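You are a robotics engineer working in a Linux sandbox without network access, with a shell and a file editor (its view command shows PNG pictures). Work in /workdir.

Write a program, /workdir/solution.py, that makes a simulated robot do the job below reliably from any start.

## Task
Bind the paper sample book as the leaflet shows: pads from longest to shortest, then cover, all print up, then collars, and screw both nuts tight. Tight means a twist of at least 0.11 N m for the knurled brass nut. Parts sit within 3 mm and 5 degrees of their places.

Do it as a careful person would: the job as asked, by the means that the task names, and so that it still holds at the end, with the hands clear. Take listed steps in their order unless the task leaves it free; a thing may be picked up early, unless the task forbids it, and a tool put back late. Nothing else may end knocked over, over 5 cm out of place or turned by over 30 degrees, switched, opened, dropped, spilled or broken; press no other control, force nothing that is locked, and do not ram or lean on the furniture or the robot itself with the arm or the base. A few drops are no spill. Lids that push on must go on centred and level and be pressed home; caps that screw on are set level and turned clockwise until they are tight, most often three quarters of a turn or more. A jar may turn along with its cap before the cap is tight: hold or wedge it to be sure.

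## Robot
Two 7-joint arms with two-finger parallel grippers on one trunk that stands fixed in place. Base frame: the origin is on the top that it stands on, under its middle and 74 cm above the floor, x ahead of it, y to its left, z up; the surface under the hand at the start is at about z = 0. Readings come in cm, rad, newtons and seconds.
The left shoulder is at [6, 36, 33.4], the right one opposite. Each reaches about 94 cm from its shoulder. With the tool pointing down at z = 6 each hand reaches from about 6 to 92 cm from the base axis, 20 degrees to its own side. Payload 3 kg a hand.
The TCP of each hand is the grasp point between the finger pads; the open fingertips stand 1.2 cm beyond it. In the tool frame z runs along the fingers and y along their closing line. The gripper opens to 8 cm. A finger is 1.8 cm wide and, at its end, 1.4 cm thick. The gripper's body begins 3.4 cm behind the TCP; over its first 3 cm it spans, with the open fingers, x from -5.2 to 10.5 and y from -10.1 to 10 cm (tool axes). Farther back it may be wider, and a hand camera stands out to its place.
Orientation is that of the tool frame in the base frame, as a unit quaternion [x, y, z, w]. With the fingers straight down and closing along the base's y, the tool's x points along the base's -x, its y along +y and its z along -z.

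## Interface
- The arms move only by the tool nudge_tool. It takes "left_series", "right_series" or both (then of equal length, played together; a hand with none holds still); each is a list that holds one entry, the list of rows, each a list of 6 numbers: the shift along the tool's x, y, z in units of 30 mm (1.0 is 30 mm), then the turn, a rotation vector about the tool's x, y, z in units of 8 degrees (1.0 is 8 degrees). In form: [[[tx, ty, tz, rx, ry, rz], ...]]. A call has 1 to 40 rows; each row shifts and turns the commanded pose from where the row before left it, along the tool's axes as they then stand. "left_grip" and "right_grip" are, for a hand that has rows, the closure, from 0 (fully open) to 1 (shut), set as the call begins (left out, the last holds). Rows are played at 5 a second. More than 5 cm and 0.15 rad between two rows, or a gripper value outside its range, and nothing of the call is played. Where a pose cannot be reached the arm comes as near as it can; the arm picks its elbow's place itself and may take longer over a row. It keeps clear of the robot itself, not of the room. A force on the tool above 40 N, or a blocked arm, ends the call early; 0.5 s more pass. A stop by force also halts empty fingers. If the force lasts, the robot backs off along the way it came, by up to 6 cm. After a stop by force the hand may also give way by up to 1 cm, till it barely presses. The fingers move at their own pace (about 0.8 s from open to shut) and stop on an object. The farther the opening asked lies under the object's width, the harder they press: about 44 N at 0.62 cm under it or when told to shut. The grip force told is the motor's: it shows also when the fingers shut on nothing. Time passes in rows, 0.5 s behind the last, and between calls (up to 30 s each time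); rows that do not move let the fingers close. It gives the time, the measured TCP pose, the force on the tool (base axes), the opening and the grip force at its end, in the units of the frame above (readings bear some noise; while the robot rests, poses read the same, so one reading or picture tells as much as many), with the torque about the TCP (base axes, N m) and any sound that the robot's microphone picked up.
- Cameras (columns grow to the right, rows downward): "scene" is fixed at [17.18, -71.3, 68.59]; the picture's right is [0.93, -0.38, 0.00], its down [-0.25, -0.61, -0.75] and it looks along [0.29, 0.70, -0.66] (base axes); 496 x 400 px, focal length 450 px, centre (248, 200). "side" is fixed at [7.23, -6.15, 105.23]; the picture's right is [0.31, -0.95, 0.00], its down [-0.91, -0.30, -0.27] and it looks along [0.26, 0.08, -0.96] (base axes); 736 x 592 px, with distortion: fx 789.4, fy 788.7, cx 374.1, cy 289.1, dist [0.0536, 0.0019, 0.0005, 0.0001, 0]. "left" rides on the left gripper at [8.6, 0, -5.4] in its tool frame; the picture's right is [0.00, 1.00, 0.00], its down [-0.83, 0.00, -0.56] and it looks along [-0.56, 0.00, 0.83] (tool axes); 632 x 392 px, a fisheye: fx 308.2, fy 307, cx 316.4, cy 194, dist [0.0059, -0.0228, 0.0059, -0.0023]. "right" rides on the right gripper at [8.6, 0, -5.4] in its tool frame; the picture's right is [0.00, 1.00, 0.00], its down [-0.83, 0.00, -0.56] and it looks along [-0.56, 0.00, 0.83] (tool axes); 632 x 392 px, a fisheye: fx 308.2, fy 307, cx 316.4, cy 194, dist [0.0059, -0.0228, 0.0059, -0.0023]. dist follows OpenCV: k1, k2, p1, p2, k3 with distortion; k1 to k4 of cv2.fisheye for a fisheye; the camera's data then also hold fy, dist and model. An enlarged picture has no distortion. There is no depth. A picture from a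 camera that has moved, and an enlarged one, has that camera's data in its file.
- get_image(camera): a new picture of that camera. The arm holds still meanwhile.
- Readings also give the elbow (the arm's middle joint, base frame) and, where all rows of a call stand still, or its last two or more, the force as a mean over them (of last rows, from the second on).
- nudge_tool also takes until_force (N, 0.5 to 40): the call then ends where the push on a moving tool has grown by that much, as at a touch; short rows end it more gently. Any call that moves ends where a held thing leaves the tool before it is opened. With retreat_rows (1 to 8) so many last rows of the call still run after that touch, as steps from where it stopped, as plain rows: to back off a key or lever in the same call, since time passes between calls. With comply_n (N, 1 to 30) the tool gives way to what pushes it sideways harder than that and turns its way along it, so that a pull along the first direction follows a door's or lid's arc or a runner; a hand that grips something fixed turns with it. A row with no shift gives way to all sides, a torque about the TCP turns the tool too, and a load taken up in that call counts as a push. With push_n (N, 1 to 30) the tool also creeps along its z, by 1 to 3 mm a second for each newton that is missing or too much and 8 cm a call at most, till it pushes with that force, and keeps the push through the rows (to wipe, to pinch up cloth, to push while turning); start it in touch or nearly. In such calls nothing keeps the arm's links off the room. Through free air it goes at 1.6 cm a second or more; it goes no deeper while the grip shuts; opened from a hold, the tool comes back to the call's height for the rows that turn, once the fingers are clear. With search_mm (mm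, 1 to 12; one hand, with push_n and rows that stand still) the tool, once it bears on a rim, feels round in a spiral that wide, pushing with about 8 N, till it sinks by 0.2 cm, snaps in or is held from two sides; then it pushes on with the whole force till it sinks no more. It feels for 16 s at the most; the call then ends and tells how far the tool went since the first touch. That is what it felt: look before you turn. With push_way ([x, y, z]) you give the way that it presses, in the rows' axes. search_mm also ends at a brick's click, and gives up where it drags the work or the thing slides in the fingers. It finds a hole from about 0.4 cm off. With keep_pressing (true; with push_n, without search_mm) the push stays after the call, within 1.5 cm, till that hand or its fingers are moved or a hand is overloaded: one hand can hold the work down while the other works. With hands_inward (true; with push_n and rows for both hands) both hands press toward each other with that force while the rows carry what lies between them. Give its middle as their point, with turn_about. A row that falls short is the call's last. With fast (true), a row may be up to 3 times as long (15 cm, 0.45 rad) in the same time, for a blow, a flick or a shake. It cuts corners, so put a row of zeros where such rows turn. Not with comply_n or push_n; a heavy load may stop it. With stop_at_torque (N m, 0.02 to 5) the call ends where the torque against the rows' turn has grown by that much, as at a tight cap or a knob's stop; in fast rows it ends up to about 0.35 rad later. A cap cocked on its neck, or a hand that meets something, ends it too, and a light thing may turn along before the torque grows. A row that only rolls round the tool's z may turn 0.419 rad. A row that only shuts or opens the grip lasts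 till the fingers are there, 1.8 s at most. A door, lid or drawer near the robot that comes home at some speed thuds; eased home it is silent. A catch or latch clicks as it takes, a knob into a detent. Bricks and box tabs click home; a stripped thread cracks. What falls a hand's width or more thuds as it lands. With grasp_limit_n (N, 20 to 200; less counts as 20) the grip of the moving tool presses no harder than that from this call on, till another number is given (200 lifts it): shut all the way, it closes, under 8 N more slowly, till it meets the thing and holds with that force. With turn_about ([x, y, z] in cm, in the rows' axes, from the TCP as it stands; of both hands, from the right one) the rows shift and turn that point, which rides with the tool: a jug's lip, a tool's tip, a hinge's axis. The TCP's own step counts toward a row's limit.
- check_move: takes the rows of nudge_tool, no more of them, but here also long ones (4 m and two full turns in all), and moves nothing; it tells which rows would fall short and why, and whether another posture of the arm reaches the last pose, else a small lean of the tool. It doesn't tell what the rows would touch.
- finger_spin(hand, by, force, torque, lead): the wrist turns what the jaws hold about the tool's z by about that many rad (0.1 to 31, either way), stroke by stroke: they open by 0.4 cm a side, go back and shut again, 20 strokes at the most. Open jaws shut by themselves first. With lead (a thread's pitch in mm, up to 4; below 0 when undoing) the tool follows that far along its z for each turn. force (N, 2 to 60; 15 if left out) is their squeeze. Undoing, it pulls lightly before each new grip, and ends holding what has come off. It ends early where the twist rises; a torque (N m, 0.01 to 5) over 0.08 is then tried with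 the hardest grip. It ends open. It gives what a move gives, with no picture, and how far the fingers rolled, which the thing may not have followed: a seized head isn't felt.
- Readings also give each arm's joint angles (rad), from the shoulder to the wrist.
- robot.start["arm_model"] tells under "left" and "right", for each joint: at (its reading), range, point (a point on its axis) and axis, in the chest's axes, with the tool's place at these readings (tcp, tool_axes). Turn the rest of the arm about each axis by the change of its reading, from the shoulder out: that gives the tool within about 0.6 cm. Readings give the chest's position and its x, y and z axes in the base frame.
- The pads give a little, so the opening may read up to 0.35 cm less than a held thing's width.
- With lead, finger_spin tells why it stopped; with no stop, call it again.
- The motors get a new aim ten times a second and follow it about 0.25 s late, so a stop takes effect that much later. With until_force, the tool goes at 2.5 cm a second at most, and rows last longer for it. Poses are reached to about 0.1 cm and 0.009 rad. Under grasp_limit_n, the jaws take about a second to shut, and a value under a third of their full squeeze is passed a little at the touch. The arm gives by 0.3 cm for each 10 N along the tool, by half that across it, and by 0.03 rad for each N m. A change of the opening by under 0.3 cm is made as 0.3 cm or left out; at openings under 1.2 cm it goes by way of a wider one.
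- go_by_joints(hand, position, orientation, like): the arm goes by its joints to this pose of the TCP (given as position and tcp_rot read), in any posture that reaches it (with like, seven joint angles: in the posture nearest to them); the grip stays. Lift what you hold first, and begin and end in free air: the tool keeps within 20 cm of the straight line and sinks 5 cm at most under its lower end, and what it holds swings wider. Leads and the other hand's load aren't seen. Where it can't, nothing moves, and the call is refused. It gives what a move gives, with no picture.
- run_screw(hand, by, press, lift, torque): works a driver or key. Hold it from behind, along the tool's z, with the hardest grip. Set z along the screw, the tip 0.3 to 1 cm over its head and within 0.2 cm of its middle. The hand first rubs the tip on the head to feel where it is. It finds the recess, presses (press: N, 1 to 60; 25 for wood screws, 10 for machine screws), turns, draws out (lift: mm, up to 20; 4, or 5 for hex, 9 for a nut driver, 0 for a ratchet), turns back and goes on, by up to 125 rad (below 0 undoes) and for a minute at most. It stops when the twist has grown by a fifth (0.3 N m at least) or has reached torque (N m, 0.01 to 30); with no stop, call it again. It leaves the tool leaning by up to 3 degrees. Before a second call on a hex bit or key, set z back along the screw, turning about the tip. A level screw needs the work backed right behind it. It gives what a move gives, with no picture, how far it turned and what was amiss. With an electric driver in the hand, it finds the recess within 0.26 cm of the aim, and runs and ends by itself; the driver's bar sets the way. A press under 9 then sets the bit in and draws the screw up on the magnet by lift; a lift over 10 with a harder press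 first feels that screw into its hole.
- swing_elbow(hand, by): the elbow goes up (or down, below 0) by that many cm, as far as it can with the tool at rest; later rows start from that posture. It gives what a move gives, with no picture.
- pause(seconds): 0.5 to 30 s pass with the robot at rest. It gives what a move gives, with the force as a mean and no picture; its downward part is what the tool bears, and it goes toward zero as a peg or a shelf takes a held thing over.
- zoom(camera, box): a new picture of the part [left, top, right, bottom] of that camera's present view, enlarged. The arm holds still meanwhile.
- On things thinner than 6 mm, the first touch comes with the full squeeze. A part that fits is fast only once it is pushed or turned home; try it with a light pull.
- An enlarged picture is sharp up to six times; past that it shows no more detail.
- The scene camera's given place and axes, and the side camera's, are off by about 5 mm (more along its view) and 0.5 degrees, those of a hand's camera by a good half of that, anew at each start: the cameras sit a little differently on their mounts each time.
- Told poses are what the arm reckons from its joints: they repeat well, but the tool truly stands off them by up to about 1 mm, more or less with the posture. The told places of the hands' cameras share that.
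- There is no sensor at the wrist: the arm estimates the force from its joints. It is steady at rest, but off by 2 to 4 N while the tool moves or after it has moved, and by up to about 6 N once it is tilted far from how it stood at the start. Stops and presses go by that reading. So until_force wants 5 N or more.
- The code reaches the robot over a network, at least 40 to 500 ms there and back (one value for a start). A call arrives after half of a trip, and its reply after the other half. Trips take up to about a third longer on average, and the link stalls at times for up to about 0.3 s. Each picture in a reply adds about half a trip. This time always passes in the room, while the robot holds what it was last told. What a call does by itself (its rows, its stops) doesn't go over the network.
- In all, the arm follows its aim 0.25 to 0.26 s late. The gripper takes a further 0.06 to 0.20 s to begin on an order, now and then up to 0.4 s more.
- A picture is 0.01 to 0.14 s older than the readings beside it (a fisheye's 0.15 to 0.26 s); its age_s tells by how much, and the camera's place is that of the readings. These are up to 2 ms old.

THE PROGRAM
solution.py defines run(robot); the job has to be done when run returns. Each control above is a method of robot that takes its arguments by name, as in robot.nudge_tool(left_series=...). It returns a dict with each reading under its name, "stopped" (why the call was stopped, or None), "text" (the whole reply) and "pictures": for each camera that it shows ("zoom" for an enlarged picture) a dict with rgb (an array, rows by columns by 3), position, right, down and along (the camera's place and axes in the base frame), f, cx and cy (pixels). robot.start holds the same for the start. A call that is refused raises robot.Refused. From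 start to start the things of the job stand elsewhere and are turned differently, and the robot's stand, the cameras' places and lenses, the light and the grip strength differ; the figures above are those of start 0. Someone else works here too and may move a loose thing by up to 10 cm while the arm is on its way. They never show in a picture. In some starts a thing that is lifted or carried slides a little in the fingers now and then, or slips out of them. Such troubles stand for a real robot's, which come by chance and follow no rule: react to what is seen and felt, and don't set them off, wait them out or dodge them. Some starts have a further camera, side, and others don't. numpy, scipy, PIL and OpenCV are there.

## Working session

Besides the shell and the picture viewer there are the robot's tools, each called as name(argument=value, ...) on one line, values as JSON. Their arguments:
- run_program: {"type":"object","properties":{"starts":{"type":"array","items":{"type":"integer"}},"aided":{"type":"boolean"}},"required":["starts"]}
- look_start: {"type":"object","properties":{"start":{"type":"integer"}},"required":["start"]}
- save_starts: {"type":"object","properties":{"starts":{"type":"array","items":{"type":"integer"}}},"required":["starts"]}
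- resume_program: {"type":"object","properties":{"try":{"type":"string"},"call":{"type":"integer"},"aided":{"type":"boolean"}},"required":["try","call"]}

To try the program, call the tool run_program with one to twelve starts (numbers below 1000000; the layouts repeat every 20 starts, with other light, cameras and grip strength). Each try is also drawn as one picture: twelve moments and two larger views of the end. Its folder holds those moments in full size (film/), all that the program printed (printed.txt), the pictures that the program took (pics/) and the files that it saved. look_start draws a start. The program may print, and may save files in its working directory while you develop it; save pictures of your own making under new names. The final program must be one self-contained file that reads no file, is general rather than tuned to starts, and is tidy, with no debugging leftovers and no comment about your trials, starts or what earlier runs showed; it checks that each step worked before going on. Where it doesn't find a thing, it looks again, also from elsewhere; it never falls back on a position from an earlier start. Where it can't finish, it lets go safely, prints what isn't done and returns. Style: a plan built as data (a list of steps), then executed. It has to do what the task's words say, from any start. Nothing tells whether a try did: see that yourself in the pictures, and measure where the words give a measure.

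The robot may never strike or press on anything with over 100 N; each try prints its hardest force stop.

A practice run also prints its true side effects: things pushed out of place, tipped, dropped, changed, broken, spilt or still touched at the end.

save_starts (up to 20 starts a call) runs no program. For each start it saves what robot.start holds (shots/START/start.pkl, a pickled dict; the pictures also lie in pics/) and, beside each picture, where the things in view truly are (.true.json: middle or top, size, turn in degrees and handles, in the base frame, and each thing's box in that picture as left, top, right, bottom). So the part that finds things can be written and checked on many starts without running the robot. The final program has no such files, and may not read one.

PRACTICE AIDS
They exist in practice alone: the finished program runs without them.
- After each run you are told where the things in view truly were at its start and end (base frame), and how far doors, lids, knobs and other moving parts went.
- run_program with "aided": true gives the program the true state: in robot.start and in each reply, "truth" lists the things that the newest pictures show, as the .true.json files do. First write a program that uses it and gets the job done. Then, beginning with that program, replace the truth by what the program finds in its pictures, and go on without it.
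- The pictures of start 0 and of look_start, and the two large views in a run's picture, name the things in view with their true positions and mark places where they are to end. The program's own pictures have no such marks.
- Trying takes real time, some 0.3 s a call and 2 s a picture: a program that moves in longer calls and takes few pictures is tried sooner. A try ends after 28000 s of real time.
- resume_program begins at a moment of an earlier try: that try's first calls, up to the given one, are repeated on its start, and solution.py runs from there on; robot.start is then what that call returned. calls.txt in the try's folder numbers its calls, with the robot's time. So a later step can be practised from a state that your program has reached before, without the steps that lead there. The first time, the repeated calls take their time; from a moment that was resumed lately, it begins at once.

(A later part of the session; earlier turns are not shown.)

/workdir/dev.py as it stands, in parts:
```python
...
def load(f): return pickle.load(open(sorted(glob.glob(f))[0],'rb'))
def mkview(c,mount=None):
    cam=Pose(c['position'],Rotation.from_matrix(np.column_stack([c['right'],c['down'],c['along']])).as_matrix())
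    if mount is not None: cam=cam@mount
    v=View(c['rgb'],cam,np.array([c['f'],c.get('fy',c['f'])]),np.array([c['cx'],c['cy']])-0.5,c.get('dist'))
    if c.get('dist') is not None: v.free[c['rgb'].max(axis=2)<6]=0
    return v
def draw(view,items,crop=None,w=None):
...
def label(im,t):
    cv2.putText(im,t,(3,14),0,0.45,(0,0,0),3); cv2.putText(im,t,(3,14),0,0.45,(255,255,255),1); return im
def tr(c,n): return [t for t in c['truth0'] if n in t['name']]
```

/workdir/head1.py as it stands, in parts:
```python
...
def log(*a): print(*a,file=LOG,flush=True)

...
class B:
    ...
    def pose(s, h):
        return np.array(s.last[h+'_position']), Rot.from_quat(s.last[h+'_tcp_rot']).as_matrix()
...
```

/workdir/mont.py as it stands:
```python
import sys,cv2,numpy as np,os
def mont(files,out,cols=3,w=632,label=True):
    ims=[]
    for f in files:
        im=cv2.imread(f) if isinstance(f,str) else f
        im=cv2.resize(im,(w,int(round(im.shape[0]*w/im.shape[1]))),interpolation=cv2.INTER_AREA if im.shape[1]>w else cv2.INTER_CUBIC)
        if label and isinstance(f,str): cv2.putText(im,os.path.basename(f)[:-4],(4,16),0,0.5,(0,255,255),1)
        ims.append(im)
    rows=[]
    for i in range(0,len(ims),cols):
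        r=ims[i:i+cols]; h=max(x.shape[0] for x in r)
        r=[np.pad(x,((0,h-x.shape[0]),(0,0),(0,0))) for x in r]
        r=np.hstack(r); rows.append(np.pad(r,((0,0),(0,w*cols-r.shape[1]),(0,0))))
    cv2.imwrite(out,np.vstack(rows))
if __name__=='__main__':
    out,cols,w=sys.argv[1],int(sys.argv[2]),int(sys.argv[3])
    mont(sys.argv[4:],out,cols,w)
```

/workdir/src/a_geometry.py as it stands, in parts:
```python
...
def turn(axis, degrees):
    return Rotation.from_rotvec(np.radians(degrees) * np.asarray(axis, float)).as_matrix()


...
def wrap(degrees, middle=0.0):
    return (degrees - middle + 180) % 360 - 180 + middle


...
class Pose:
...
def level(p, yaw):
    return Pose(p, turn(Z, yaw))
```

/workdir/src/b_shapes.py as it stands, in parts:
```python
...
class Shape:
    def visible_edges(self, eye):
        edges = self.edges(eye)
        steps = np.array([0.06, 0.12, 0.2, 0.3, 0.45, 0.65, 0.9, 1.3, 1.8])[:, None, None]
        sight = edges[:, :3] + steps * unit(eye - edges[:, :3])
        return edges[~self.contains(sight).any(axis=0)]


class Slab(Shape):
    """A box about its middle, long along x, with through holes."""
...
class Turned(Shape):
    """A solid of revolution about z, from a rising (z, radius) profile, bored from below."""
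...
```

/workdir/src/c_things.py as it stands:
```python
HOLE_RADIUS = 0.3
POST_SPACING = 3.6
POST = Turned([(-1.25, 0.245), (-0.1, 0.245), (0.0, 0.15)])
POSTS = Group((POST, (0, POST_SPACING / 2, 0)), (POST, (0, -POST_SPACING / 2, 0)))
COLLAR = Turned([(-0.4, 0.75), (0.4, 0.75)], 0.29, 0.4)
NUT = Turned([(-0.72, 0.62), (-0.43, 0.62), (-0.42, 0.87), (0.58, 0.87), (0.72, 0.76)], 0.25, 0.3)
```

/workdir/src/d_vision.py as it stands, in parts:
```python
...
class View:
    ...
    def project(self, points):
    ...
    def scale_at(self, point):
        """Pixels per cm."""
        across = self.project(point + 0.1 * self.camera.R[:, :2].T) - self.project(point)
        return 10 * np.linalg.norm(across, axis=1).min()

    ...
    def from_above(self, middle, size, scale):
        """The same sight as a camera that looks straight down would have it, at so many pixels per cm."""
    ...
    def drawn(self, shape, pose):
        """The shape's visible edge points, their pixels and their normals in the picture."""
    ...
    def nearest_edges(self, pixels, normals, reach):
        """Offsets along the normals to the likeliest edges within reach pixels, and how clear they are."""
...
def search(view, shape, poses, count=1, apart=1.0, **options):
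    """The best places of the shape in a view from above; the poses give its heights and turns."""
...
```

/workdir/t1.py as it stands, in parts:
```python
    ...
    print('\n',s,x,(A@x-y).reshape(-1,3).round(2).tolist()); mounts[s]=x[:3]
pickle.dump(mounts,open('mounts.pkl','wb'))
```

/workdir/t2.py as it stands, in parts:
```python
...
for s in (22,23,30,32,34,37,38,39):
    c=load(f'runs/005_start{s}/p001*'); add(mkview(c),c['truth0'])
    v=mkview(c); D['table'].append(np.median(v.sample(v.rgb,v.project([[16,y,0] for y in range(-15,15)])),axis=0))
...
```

```bash
cd /workdir && cat > t3.py <<'EOF'
from dev import *
mounts=pickle.load(open('mounts.pkl','rb'))
def plate(L,t): return Slab(L,5.6,t,[(L/2-1.2,1.8),(L/2-1.2,-1.8)])
K={'purple':(plate(19.6,.6),(121,64,134),1.9),'blue':(plate(18.2,.6),(32,70,132),1.9),'green paper':(plate(16.8,.6),(43,129,48),1.9),'yellow':(plate(15.4,.6),(202,161,17),1.9),
'orange':(plate(14,.6),(197,96,14),1.9),'red':(plate(12.6,.6),(155,29,18),1.9),'pink':(plate(11.2,.6),(215,131,130),1.9),'white':(plate(9.8,.6),(177,164,135),1.9),'front cover':(plate(8.4,.3),(49,45,35),1.75),
'back':(Slab(20,5.6,.4),(44,42,35),.5),'cover board':(Slab(27,7.5,.8),(160,128,83),.4),'pad board':(Slab(33,22,.8),(160,128,83),.4),'mat':(Slab(27,15,.3),(42,67,45),.15)}
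def tint(rgb):
    L=np.log(np.asarray(rgb,np.float32)+20)
    return L@np.array([[1,-1,0],[.58,.58,-1.15],[.1,.1,.1]],np.float32).T*0.707
def likeness(rgb,c): return np.exp(-0.5*((tint(rgb)-tint(c))**2).sum(-1)/0.15**2)
ims=[]
for s in (22,23,30,32,34,37,38,39):
    c=load(f'runs/005_start{s}/p001*'); v=mkview(c,Pose(mounts[s]))
    top=v.from_above(np.array([35,0,1.5]),(50,100),5); items=[]; out=''
    t0=time.time()
    for n,(sh,col,z) in K.items():
        ms=search(top,sh,[level([*v.camera.p[:2],z],a) for a in range(0,180,3)],count=2,apart=8,slack=1.3,bonus=0.4*likeness(top.rgb,col))
        fr=[1,1,.1,.2,.2,4]
        fs=[fit([v],sh,Pose(ms[0].pose.p,ms[0].pose.R@turn(Z,a)),fr,0.6) for a in (0,180)]
        fs.sort(key=lambda m:-m.score); f=fs[0]; items.append((sh,f.pose))
        t=tr(c,n)
        e=(f.pose.p-t[0]['centre'])[:2].round(2) if t else f.pose.p[:2].round(1)
        out+='%s %.2f/%.2f %.2f/%.2f %s %.0f| '%(n[:6],ms[0].score,ms[1].score,f.score,fs[1].score,e,wrap(f.pose.yaw-(t[0]['yaw']+180 if t else 0)))
    if s in (22,23,34): print(s,round(time.time()-t0,1),out.replace('| ','\n   '))
    ims.append(draw(top,items).transpose(1,0,2)[::-1].copy() if 0 else cv2.rotate(draw(top,items),cv2.ROTATE_90_COUNTERCLOCKWISE))
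mont(ims,'v/m.png',2,800)
EOF
python3 t3.py
```

```text
22 16.5 purple 0.84/0.51 0.72/0.64 [-0.14  0.28] -0
   blue 0.89/0.55 0.62/0.58 [-0.06  0.35] 0
   green  0.89/0.58 0.77/0.72 [0.09 0.25] 0
   yellow 0.83/0.57 0.63/0.57 [-0.16  0.25] 0
   orange 0.78/0.56 0.72/0.70 [-0.04  0.48] -0
   red 0.76/0.53 0.81/0.74 [-0.15  0.31] 0
   pink 0.82/0.53 0.70/0.56 [-0.09  0.34] -0
   white 0.85/0.55 0.73/0.56 [-0.08  0.38] 0
   front  0.79/0.66 0.78/0.67 [-0.22  0.21] -0
   back 0.92/0.78 0.68/0.68 [-0.03  0.2 ] 0
   cover  0.73/0.62 0.69/0.69 [44.9  2.4] -93
   pad bo 0.71/0.70 0.64/0.64 [  1.14 -56.8 ] 90
   mat 1.05/0.53 0.94/0.94 [29.5  2.2] 90
   
23 16.0 purple 0.96/0.53 0.74/0.65 [-0.32  0.12] 0
   blue 0.90/0.57 0.65/0.62 [-0.27  0.2 ] -0
   green  0.93/0.59 0.81/0.73 [-0.13  0.09] 0
   yellow 0.87/0.58 0.63/0.56 [-0.7  -0.07] -1
   orange 0.83/0.58 0.64/0.55 [-0.44  0.29] -1
   red 0.90/0.52 0.87/0.76 [-0.35  0.12] 0
   pink 0.90/0.56 0.69/0.55 [-0.41  0.02] 0
   white 0.89/0.62 0.75/0.58 [-0.25  0.19] 0
   front  0.77/0.68 0.71/0.66 [-0.49  0.02] -0
   back 1.02/0.80 0.69/0.69 [-0.3   0.07] -0
   cover  0.89/0.71 0.68/0.68 [43.8  2. ] 90
   pad bo 0.80/0.74 0.73/0.73 [-0.32 -0.  ] 90
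   mat 1.09/0.57 0.94/0.94 [29.3  2.1] 90
   
34 17.7 purple 0.94/0.54 0.78/0.68 [0.23 0.07] -0
   blue 0.89/0.58 0.69/0.63 [-0.04  0.02] -1
   green  0.93/0.58 0.81/0.74 [-0.01  0.1 ] -0
   yellow 0.85/0.58 0.65/0.58 [ 0.16 -0.06] -0
   orange 0.86/0.56 0.68/0.57 [0.04 0.  ] -1
   red 0.87/0.52 0.87/0.76 [0.26 0.14] -0
   pink 0.86/0.56 0.72/0.57 [0.27 0.06] -1
   white 0.84/0.60 0.76/0.59 [-0.07  0.12] 0
   front  0.80/0.62 0.78/0.64 [ 0.1  -0.05] -1
   back 1.01/0.80 0.68/0.68 [0.1  0.08] -0
   cover  0.87/0.74 0.61/0.61 [44.3  1.9] 89
   pad bo 0.82/0.76 0.76/0.76 [ 0.35 -0.01] 89
   mat 1.11/0.56 0.96/0.96 [29.7  2.1] -90
   
```

View /workdir/v/m.png

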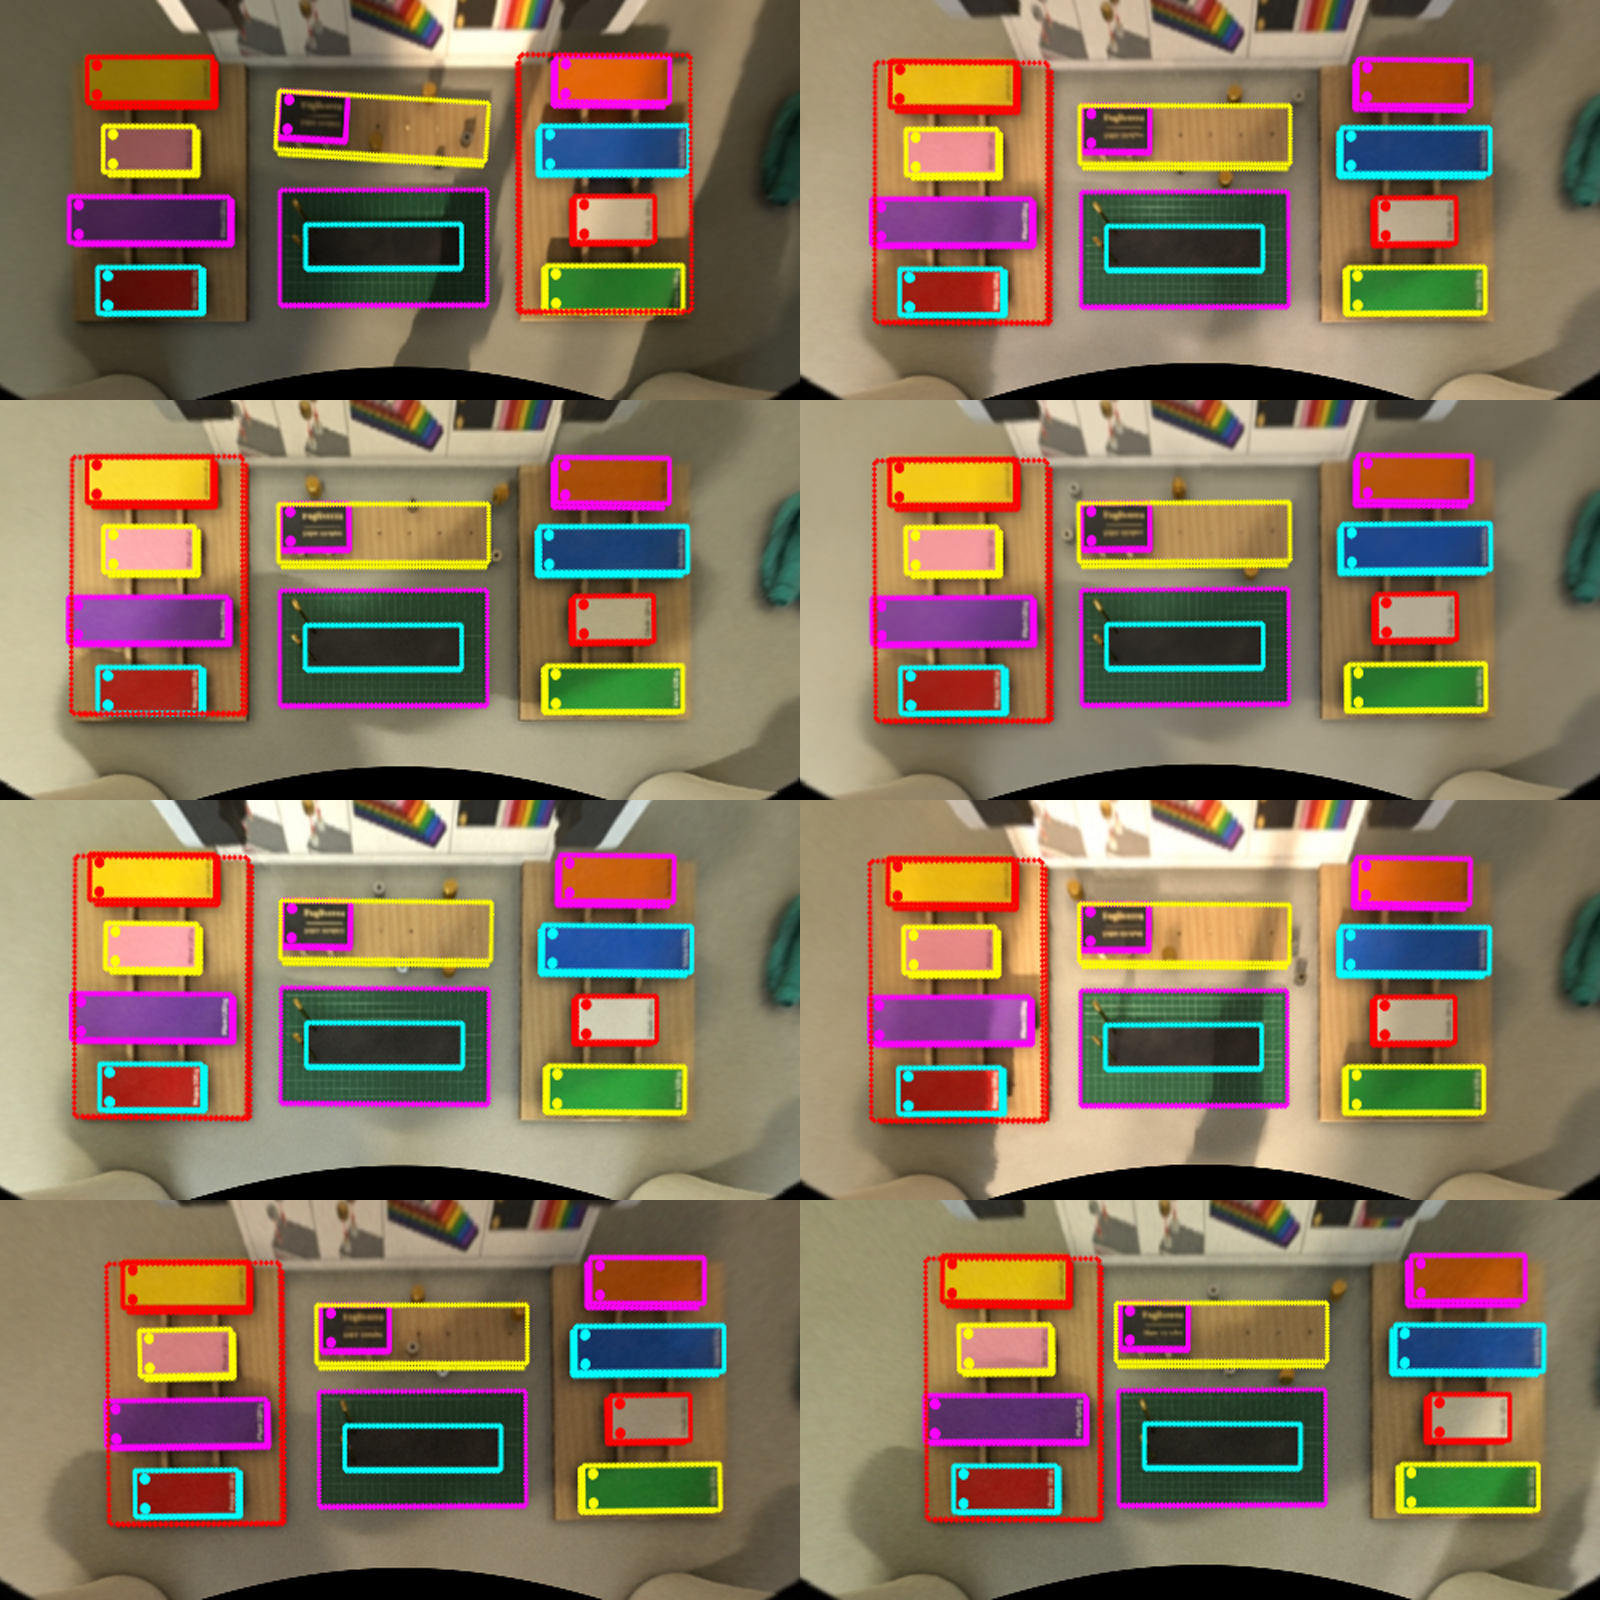

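```bash
cd /workdir && sed -n '/^def run/,$p' runs/005_start22/solution.py | tail -22; cat > t4.py <<'EOF'
from dev import *
mounts=pickle.load(open('mounts.pkl','rb'))
def axes(shape,sym):
    out=[np.eye(3)]
    for tilt in (25,45,65,90):
        for h in range(0,180 if sym and tilt==90 else 360,20): out.append(turn(Z,h)@turn(Y,tilt))
    if not sym: out.append(turn(Y,180))
    return out
ims=[]
for s in (22,30,32,34,37,39):
    for k in range(17,32,4):
        cs=[load(f'runs/005_start{s}/p{j:03d}*') for j in (k,k+2)]; vs=[mkview(c,Pose(mounts[s])) for c in cs]
        T=[t for t in cs[0]['truth0'] if 'collar' in t['name'] or 'nut' in t['name']]
        t=min(T,key=lambda t:np.linalg.norm(vs[0].project(t['centre'])-316)); sh=COLLAR if 'collar' in t['name'] else NUT
        p=np.array(t['centre']); t0=time.time()
        top=vs[0].from_above(p,(4,4),25)
        fs=[]
        c1=[search(top,sh,[Pose(p,R)],slack=1.5)[0] for R in axes(sh,sh is COLLAR)]
        c1.sort(key=lambda m:-m.score)
        for m in c1[:4]: fs.append(fit(vs,sh,m.pose,[.3,.3,.3,15,15,15],0.25))
        f=max(fs,key=lambda m:m.score)
        print(s,t['name'][-6:],t['tilt'],[round(m.score,2) for m in c1[:4]],[(round(m.score,2),round(m.pose.tilt)) for m in fs],(f.pose.p-p).round(2),round(time.time()-t0,1))
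        ims+= [label(draw(v,[(sh,f.pose)],1.3,230),f'{s} {f.score:.2f}') for v in vs]
mont(ims,'v/m.png',8,230)
EOF
python3 t4.py | sed 's/np.float64//g'
```

```text
    bk=[t for t in T if t['name'].startswith('back')][0]
    a=np.radians(bk['yaw']+180); c0=np.array(bk['centre']); tip=c0+8.8*np.array([np.cos(a),np.sin(a),0]); tip[2]=7.5
    b.move('right', [45, -48, 45], down(0))
    b.move('left', [40, 15, 33], down(0))
    b.move('left', [24, 0, 30], down(0))
    b.img('left','survey')
    def view(P,yaw,pitch,rel,w,tag):
        R=down(yaw,pitch); b.move('left',np.array(P)-R@np.array(rel,float),R)
        c=b.img('left',tag); b.zoom('left',c,P,w,tag=tag)
    view(tip,-90,0,[5,0,8],160,'cal')
    view(tip,-90,0,[5,0,3],220,'cal')
    view(tip,-90,0,[5,6,3],220,'cal')
    view(tip,-30,0,[0,0,3],220,'cal')
    view(tip,-90,25,[0,0,4],220,'cal')
    b.move('left', [32, tip[1]-8, 18], down(-45))
    for dy in (-9,9):
        view([44,c0[1]+dy,0],0,0,[1,0,16],300,'wide')
    for t in T:
        if t['name'].endswith(('nut','collar')):
            P=np.array(t['centre'])
            view(P,0,0,[-2,0,7],90,'part')
            view(P,0,0,[1,4,6],100,'part')
22 collar 90 [0.55, 0.41, 0.4, 0.4] [((0.86), 90), ((0.39), 58), ((0.38), 84), ((0.86), 90)] [ 0.06  0.11 -0.14] 0.4
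22 collar 0 [0.63, 0.49, 0.48, 0.47] [((0.85), 1), ((0.45), 48), ((0.41), 37), ((0.47), 73)] [-0.    0.09  0.02] 0.4
22 ss nut 0 [0.71, 0.49, 0.48, 0.48] [((0.77), 1), ((0.56), 73), ((0.55), 93), ((0.57), 38)] [-0.06  0.07  0.16] 0.5
22 ss nut 0 [0.57, 0.45, 0.44, 0.43] [((0.75), 1), ((0.5), 41), ((0.75), 1), ((0.56), 72)] [-0.13  0.01  0.24] 0.5
30 collar 0 [0.74, 0.47, 0.46, 0.44] [((0.88), 1), ((0.88), 1), ((0.52), 70), ((0.41), 39)] [ 0.13  0.13 -0.04] 0.4
30 collar 0 [0.8, 0.48, 0.47, 0.46] [((0.94), 0), ((0.94), 0), ((0.43), 42), ((0.94), 0)] [ 0.13  0.11 -0.03] 0.5
30 ss nut 0 [0.69, 0.54, 0.51, 0.5] [((0.75), 1), ((0.72), 3), ((0.58), 18), ((0.75), 0)] [-0.04  0.04  0.21] 0.5
30 ss nut 90 [0.53, 0.52, 0.52, 0.5] [((0.62), 32), ((0.61), 46), ((0.65), 30), ((0.56), 63)] [ 0.17  0.1  -0.22] 0.5
32 collar 0 [0.75, 0.47, 0.46, 0.44] [((0.97), 1), ((0.43), 31), ((0.4), 37), ((0.96), 1)] [ 0.14  0.08 -0.05] 0.6
32 collar 0 [0.78, 0.5, 0.49, 0.48] [((0.89), 1), ((0.44), 28), ((0.42), 35), ((0.53), 98)] [0.14 0.1  0.  ] 0.4
32 ss nut 0 [0.61, 0.47, 0.45, 0.45] [((0.72), 2), ((0.47), 38), ((0.56), 32), ((0.47), 41)] [-0.03  0.05  0.19] 0.5
32 ss nut 90 [0.58, 0.57, 0.53, 0.53] [((0.63), 90), ((0.76), 90), ((0.65), 78), ((0.63), 1)] [-0.   -0.02  0.13] 0.5
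34 collar 0 [0.74, 0.49, 0.47, 0.45] [((0.94), 1), ((0.49), 33), ((0.43), 41), ((0.94), 1)] [0.01 0.16 0.06] 0.4
34 collar 47 [0.82, 0.73, 0.7, 0.7] [((0.95), 47), ((0.9), 45), ((0.92), 45), ((0.95), 47)] [0.03 0.22 0.01] 0.4
34 ss nut 0 [0.63, 0.5, 0.47, 0.46] [((0.72), 2), ((0.51), 41), ((0.53), 76), ((0.54), 24)] [-0.03  0.15  0.2 ] 0.5
34 ss nut 0 [0.66, 0.54, 0.51, 0.5] [((0.78), 1), ((0.72), 4), ((0.76), 3), ((0.61), 25)] [-0.05  0.12  0.26] 0.5
37 collar 48 [0.46, 0.44, 0.39, 0.31] [((0.94), 48), ((0.42), 91), ((0.33), 75), ((0.93), 48)] [-0.03  0.24 -0.04] 0.4
37 collar 0 [0.62, 0.43, 0.43, 0.43] [((0.94), 0), ((0.73), 4), ((0.43), 32), ((0.42), 45)] [-0.02  0.16  0.02] 0.4
37 ss nut 0 [0.6, 0.44, 0.43, 0.43] [((0.75), 1), ((0.54), 24), ((0.75), 3), ((0.75), 3)] [-0.18  0.13  0.21] 0.4
37 ss nut 0 [0.65, 0.45, 0.44, 0.44] [((0.76), 2), ((0.49), 41), ((0.57), 27), ((0.77), 2)] [-0.15  0.12  0.18] 0.5
39 collar 0 [0.72, 0.45, 0.45, 0.44] [((0.93), 1), ((0.51), 52), ((0.94), 1), ((0.43), 37)] [-0.04  0.15 -0.02] 0.4
39 collar 0 [0.78, 0.48, 0.47, 0.46] [((0.96), 0), ((0.96), 1), ((0.46), 61), ((0.5), 100)] [ 0.    0.13 -0.03] 0.3
39 ss nut 90 [0.57, 0.5, 0.49, 0.47] [((0.71), 90), ((0.57), 9), ((0.73), 90), ((0.64), 83)] [-0.07  0.13  0.06] 0.4
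39 ss nut 0 [0.71, 0.55, 0.52, 0.51] [((0.72), 1), ((0.72), 2), ((0.54), 22), ((0.7), 2)] [-0.14  0.09  0.19] 0.5
```

View /workdir/v/m.png

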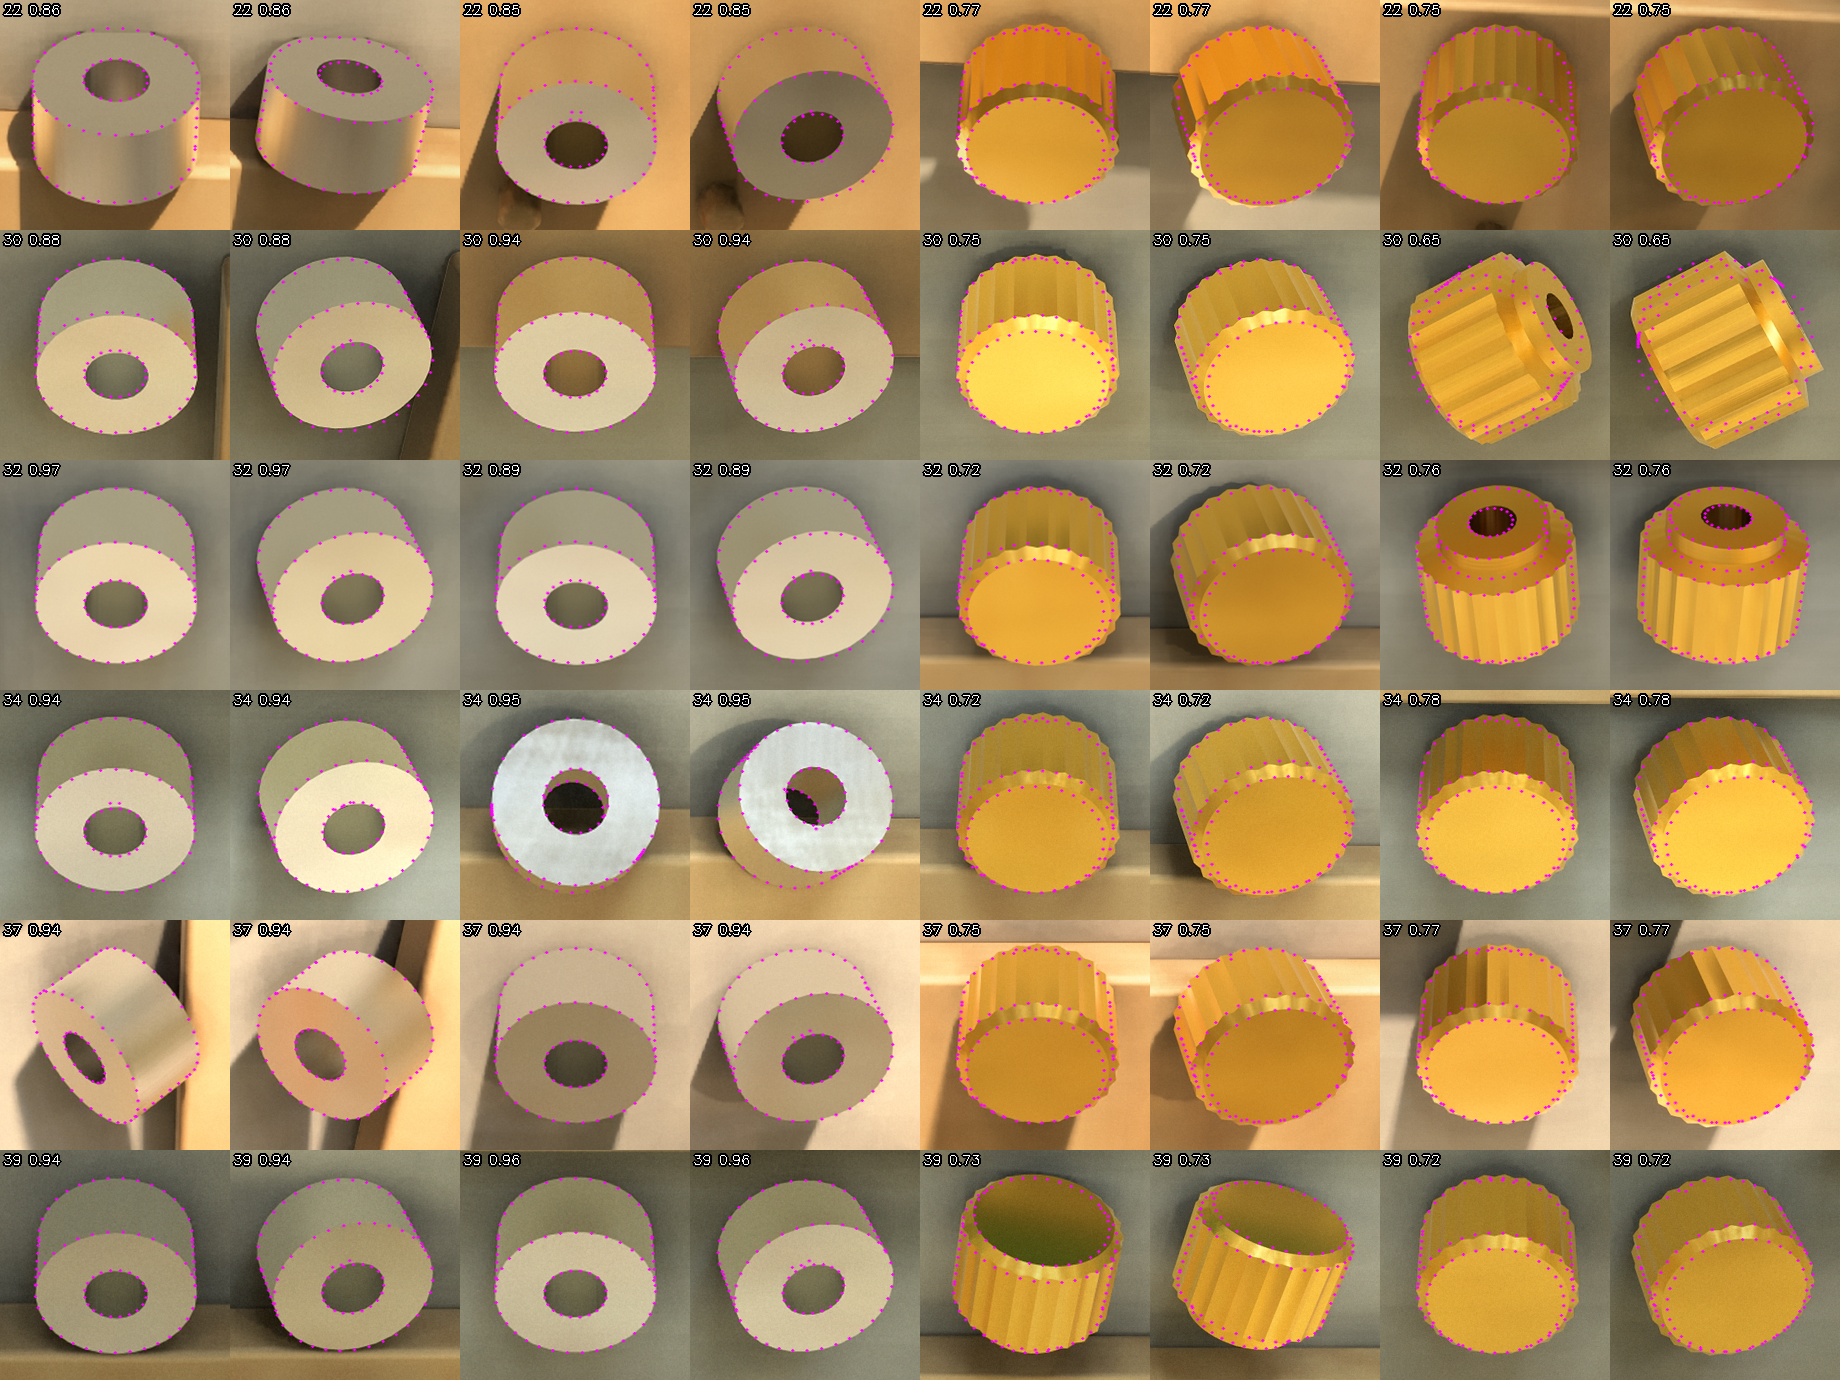

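```bash
cd /workdir && sed -i 's/steps = np.array(\[0.06, 0.12, 0.2, 0.3, 0.45, 0.65, 0.9, 1.3, 1.8\])/steps = np.geomspace(0.05, 2.0, 16)/' src/b_shapes.py && cat > t5.py <<'EOF'
from dev import *
mounts=pickle.load(open('mounts.pkl','rb'))
def nut(x):
    rb,zb,zl,rk,zt,rt,z0,z1,bore=x
    return Turned([(z0,rb),(zb,rb),(zl,rk),(zt,rk),(z1,rt)],bore,0.3)
x=np.array([0.62,-0.43,-0.38,0.89,0.58,0.78,-0.72,0.73,0.26])
data=[]
for s in (22,30,32,37,39):
    for k in (25,29):
        cs=[load(f'runs/005_start{s}/p{j:03d}*') for j in (k,k+2)]; vs=[mkview(c,Pose(mounts[s])) for c in cs]
        T=[t for t in cs[0]['truth0'] if 'nut' in t['name']]
        t=min(T,key=lambda t:np.linalg.norm(vs[0].project(t['centre'])-316)); p=np.array(t['centre'])+[0,.12,0]
        Rs=[np.eye(3)] if t['tilt']==0 else [turn(Z,h)@turn(Y,90) for h in range(0,360,15)]
        if t['tilt']==0: p[2]=t['foot_top_z'][0]+0.72
        f=max((fit(vs,nut(x),Pose(p,R),[.3,.3,.1,1,1,15],0.2) for R in Rs),key=lambda m:m.score)
        data.append([vs,f.pose,p]); print(s,t['tilt'],t['size'],t['foot_top_z'],round(f.score,2),f.pose.p-p,f.pose.R[:,2])
def resid(x):
    sh=nut(x); tot=[]
    for vs,pose,p in data:
        for v in vs:
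            pts,px,n=v.drawn(sh,pose); sc=v.scale_at(pose.p); o,c=v.nearest_edges(px,n,0.07*sc); tot.append(np.mean(c*np.exp(-.5*(o/sc/0.02)**2))*(1 if pose.tilt<30 else 2))
    return np.mean(tot)
for it in range(5):
    for i in range(len(x)):
        c=[x+d*np.eye(len(x))[i] for d in (-.03,-.015,0,.015,.03)]; c=[a for a in c if a[2]>a[1]]
        x=max(c,key=resid)
    for d in data: d[1]=fit(d[0],nut(x),d[1],[.3,.3,.3,1,1,15],0.08).pose
    print(x,resid(x),np.mean([d[1].p-d[2] for d in data if d[1].tilt<30],0))
ims=[draw(v,[(nut(x),d[1])],1.2,300) for d in data if d[1].tilt>30 for v in d[0]]+[draw(v,[(nut(x),d[1])],1.2,300) for d in data[:3] for v in d[0]]
mont(ims,'v/m.png',6,300)
EOF
python3 t5.py
```

```text
22 0 [1.8, 1.7, 1.4] [0.8, 2.3] 0.82 [-0.012 -0.049  0.055] [ 0.005 -0.001  1.   ]
22 0 [1.8, 1.7, 1.4] [0.8, 2.3] 0.81 [-0.076 -0.083  0.127] [ 0.004 -0.008  1.   ]
30 0 [1.8, 1.7, 1.4] [0.0, 1.5] 0.8 [ 0.021 -0.059  0.104] [ 0.006 -0.002  1.   ]
30 90 [1.8, 1.7, 1.4] [-0.3, 2.0] 0.69 [ 0.104  0.022 -0.12 ] [ 0.546 -0.838 -0.004]
32 0 [1.8, 1.7, 1.4] [0.0, 1.5] 0.76 [ 0.032 -0.072  0.08 ] [0.003 0.002 1.   ]
32 90 [1.8, 1.7, 1.4] [0.0, 1.7] 0.78 [ 0.02  -0.132  0.08 ] [0.997 0.071 0.006]
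37 0 [1.8, 1.7, 1.4] [0.8, 2.3] 0.81 [-0.118  0.023  0.095] [ 0.002 -0.004  1.   ]
37 0 [1.8, 1.7, 1.4] [0.0, 1.5] 0.83 [-0.108 -0.012  0.09 ] [0.002 0.001 1.   ]
39 90 [1.8, 1.7, 1.4] [-0.3, 2.0] 0.75 [-0.045  0.015  0.032] [-0.991  0.133 -0.007]
39 0 [1.8, 1.7, 1.4] [0.0, 1.5] 0.76 [-0.11  -0.036  0.098] [0.008 0.005 1.   ]
[ 0.65  -0.46  -0.41   0.89   0.61   0.795 -0.72   0.73   0.275] 0.9513561029406642 [-0.038 -0.038  0.067]
[ 0.65  -0.49  -0.425  0.905  0.625  0.795 -0.72   0.73   0.275] 1.0340959154184934 [-0.003 -0.028  0.033]
[ 0.65  -0.52  -0.425  0.905  0.625  0.795 -0.72   0.73   0.275] 1.0529376450287602 [-0.002 -0.028  0.033]
[ 0.65  -0.52  -0.425  0.905  0.625  0.795 -0.72   0.73   0.275] 1.0529546891012171 [-0.002 -0.028  0.033]
[ 0.65  -0.52  -0.425  0.905  0.625  0.795 -0.72   0.73   0.275] 1.0529528210907064 [-0.001 -0.028  0.033]
```

View /workdir/v/m.png

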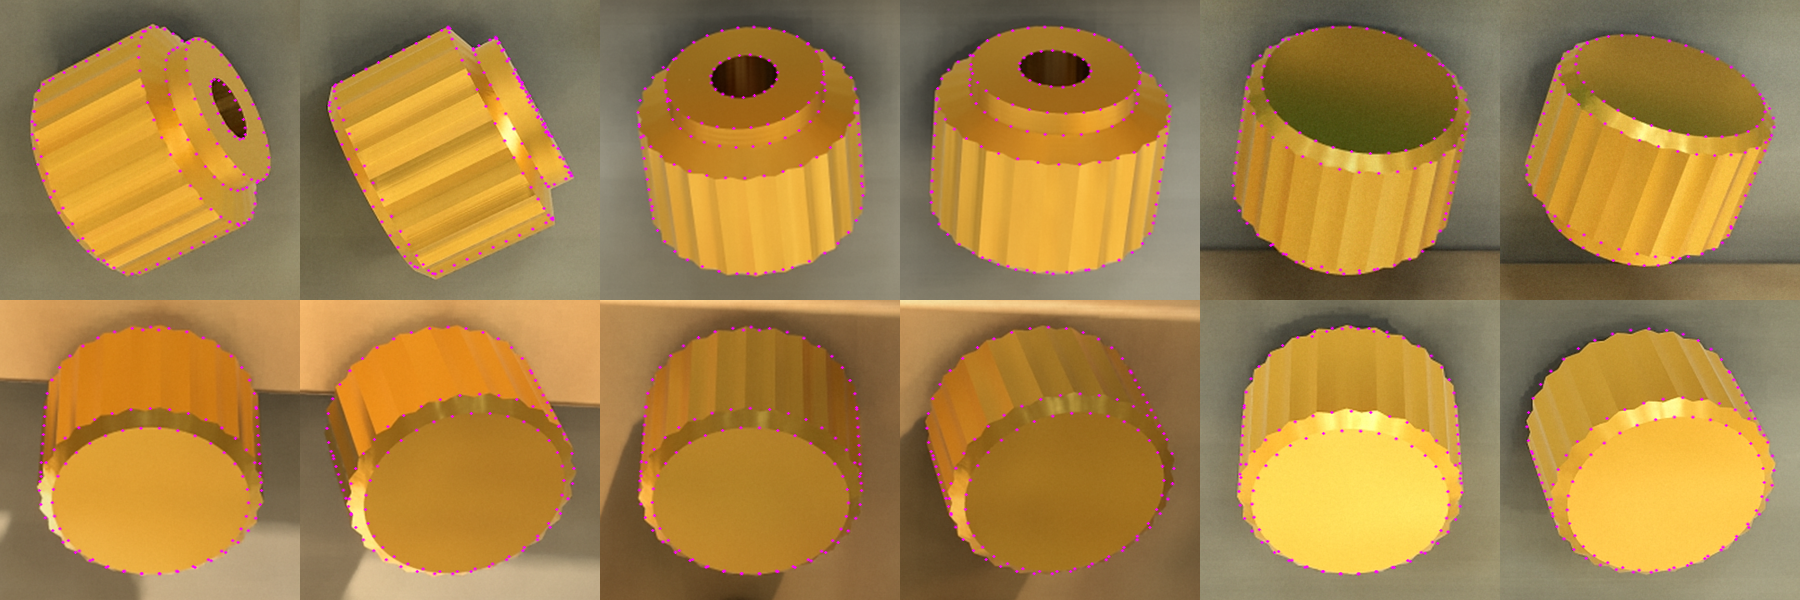

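```bash
cd /workdir && sed -i 's/^NUT = .*/NUT = Turned([(-0.72, 0.65), (-0.52, 0.65), (-0.42, 0.9), (0.62, 0.9), (0.73, 0.8)], 0.275, 0.3)/' src/c_things.py && cat > t6.py <<'EOF'
from dev import *
mounts=pickle.load(open('mounts.pkl','rb'))
def tint(rgb):
    L=np.log(np.asarray(rgb,np.float32)+20)
    return L@np.array([[1,-1,0],[.58,.58,-1.15],[.1,.1,.1]],np.float32).T*0.707
def likeness(rgb,c): return np.exp(-0.5*((tint(rgb)-tint(c))**2).sum(-1)/0.15**2)
def axes(sh):
    out=[np.eye(3)]
    if sh is COLLAR: out+=[turn(Z,h)@turn(Y,90) for h in range(0,180,20)]+[turn(Z,h)@turn(Y,47) for h in range(0,360,30)]
    else: out+=[turn(Z,h)@turn(Y,90) for h in range(0,360,20)]
    return out
use=int(sys.argv[1]); sc=float(sys.argv[2])
for s in (22,23,30,32,34,37,38,39):
    t0=time.time(); res={'nut':[],'collar':[]}
    for k in (12,14):
        c=load(f'runs/005_start{s}/p{k+use:03d}*'); v=mkview(c,Pose(mounts[s]))
        for x in (40,47.5):
            for y in v.camera.p[1]+np.array([-4.5,4.5]):
                top=v.from_above(np.array([x,y,1.]),(10.5,12),sc)
                for n,sh,col in (('nut',NUT,(175,128,45)),('collar',COLLAR,(140,125,97))):
                    res[n]+=search(top,sh,[Pose([x,y,1.],R) for R in axes(sh)],count=3,apart=1.2,slack=1.0,bonus=0.25*likeness(top.rgb,col))
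    for n in res:
        ms=[]
        for m in sorted(res[n],key=lambda m:-m.score):
            if all(np.linalg.norm(m.pose.p-o.pose.p)>1.2 for o in ms) and m.pose.p[0]<52: ms.append(m)
        T=np.array([t['centre'] for t in tr(c,n)])
        print(s,n,' '.join('%s%.2f(%d)'%('*' if np.linalg.norm((T-m.pose.p)[:,:2],axis=1).min()<.8 else '',m.score,m.pose.tilt) for m in ms[:7]),round(time.time()-t0,1))
EOF
python3 t6.py 0 14; echo; python3 t6.py 1 18
```

```text
22 nut *0.81(0) *0.78(0) 0.51(89) 0.51(0) 0.49(89) 0.39(89) 0.39(89) 1.8
22 collar *0.71(0) 0.69(89) 0.68(89) 0.64(89) 0.62(89) 0.60(89) 0.59(89) 1.8
23 nut *1.02(0) *0.95(0) 0.45(0) 0.40(89) 0.37(89) 0.37(89) 0.36(89) 1.6
23 collar *0.83(46) 0.62(89) *0.61(89) 0.61(89) 0.61(89) 0.60(89) 0.60(89) 1.6
30 nut *0.95(0) *0.83(0) 0.54(0) 0.43(0) 0.39(89) 0.38(89) 0.37(0) 1.7
30 collar *0.89(46) *0.80(0) 0.60(89) 0.59(89) 0.58(89) 0.58(46) 0.55(89) 1.7
32 nut *1.02(0) *0.83(0) 0.47(0) 0.46(0) 0.41(89) 0.41(89) 0.39(89) 1.6
32 collar *0.97(0) *0.86(46) 0.64(89) 0.64(89) 0.61(89) 0.60(89) 0.60(89) 1.6
34 nut *0.99(0) *0.96(0) 0.40(89) 0.38(0) 0.38(89) 0.37(89) 0.37(89) 2.1
34 collar *0.81(46) 0.67(89) 0.64(89) *0.63(46) 0.62(89) 0.58(46) 0.57(89) 2.1
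37 nut *0.90(0) *0.84(0) 0.43(0) 0.40(89) 0.40(89) 0.40(89) 0.38(89) 2.0
37 collar *0.76(46) 0.65(89) 0.63(89) 0.62(89) 0.61(89) 0.60(89) 0.60(89) 2.0
38 nut *0.91(0) *0.90(0) 0.49(0) 0.43(0) 0.39(89) 0.37(89) 0.37(89) 2.0
38 collar *0.84(0) *0.77(46) 0.58(89) 0.58(89) 0.57(89) 0.57(89) 0.57(89) 2.0
39 nut *0.97(0) *0.77(0) 0.49(0) 0.40(0) 0.38(89) 0.33(89) 0.33(89) 1.9
39 collar *0.87(0) *0.82(0) 0.61(89) 0.60(89) 0.59(89) 0.57(89) 0.57(89) 1.9

22 nut *0.95(0) *0.82(0) 0.50(89) 0.46(89) 0.44(0) 0.42(89) 0.41(89) 2.6
22 collar *0.86(0) 0.67(89) 0.67(89) 0.61(89) 0.61(89) 0.60(89) 0.59(89) 2.6
23 nut *1.05(0) *1.04(0) 0.52(0) 0.43(89) 0.40(89) 0.40(89) 0.38(89) 3.0
23 collar *0.97(0) 0.64(89) 0.64(89) 0.63(89) 0.62(89) 0.62(89) 0.61(89) 3.0
30 nut *0.96(0) *0.83(0) 0.55(0) 0.52(0) 0.42(89) 0.41(89) 0.41(89) 2.4
30 collar *0.93(0) *0.89(0) 0.63(89) 0.63(89) 0.62(89) 0.62(89) 0.61(89) 2.4
32 nut *1.03(0) *0.87(89) 0.58(0) 0.55(0) 0.41(89) 0.40(89) 0.39(89) 2.8
32 collar *0.99(0) *0.95(0) 0.69(89) 0.67(89) 0.66(89) 0.64(89) 0.63(89) 2.8
34 nut *1.02(0) *1.00(0) 0.52(0) 0.41(89) 0.41(89) 0.40(89) 0.40(89) 2.6
34 collar *0.91(0) *0.76(46) 0.66(89) 0.65(89) 0.64(89) 0.62(89) 0.61(89) 2.6
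37 nut *0.96(0) *0.86(0) 0.55(0) 0.48(0) 0.41(89) 0.40(89) 0.40(89) 2.8
37 collar *0.81(0) 0.68(89) 0.65(89) 0.65(89) 0.64(89) 0.63(89) 0.61(46) 2.8
38 nut *0.95(0) *0.94(0) 0.53(0) 0.52(0) 0.40(89) 0.39(89) 0.39(89) 2.6
38 collar *0.90(0) *0.84(46) 0.67(89) 0.65(89) 0.63(89) 0.62(89) 0.62(89) 2.6
39 nut *1.03(0) *0.72(0) 0.57(0) 0.49(0) 0.38(89) 0.38(89) 0.36(89) 2.4
39 collar *0.96(0) *0.94(0) 0.64(89) 0.62(89) 0.62(89) 0.61(89) 0.61(89) 2.4
```

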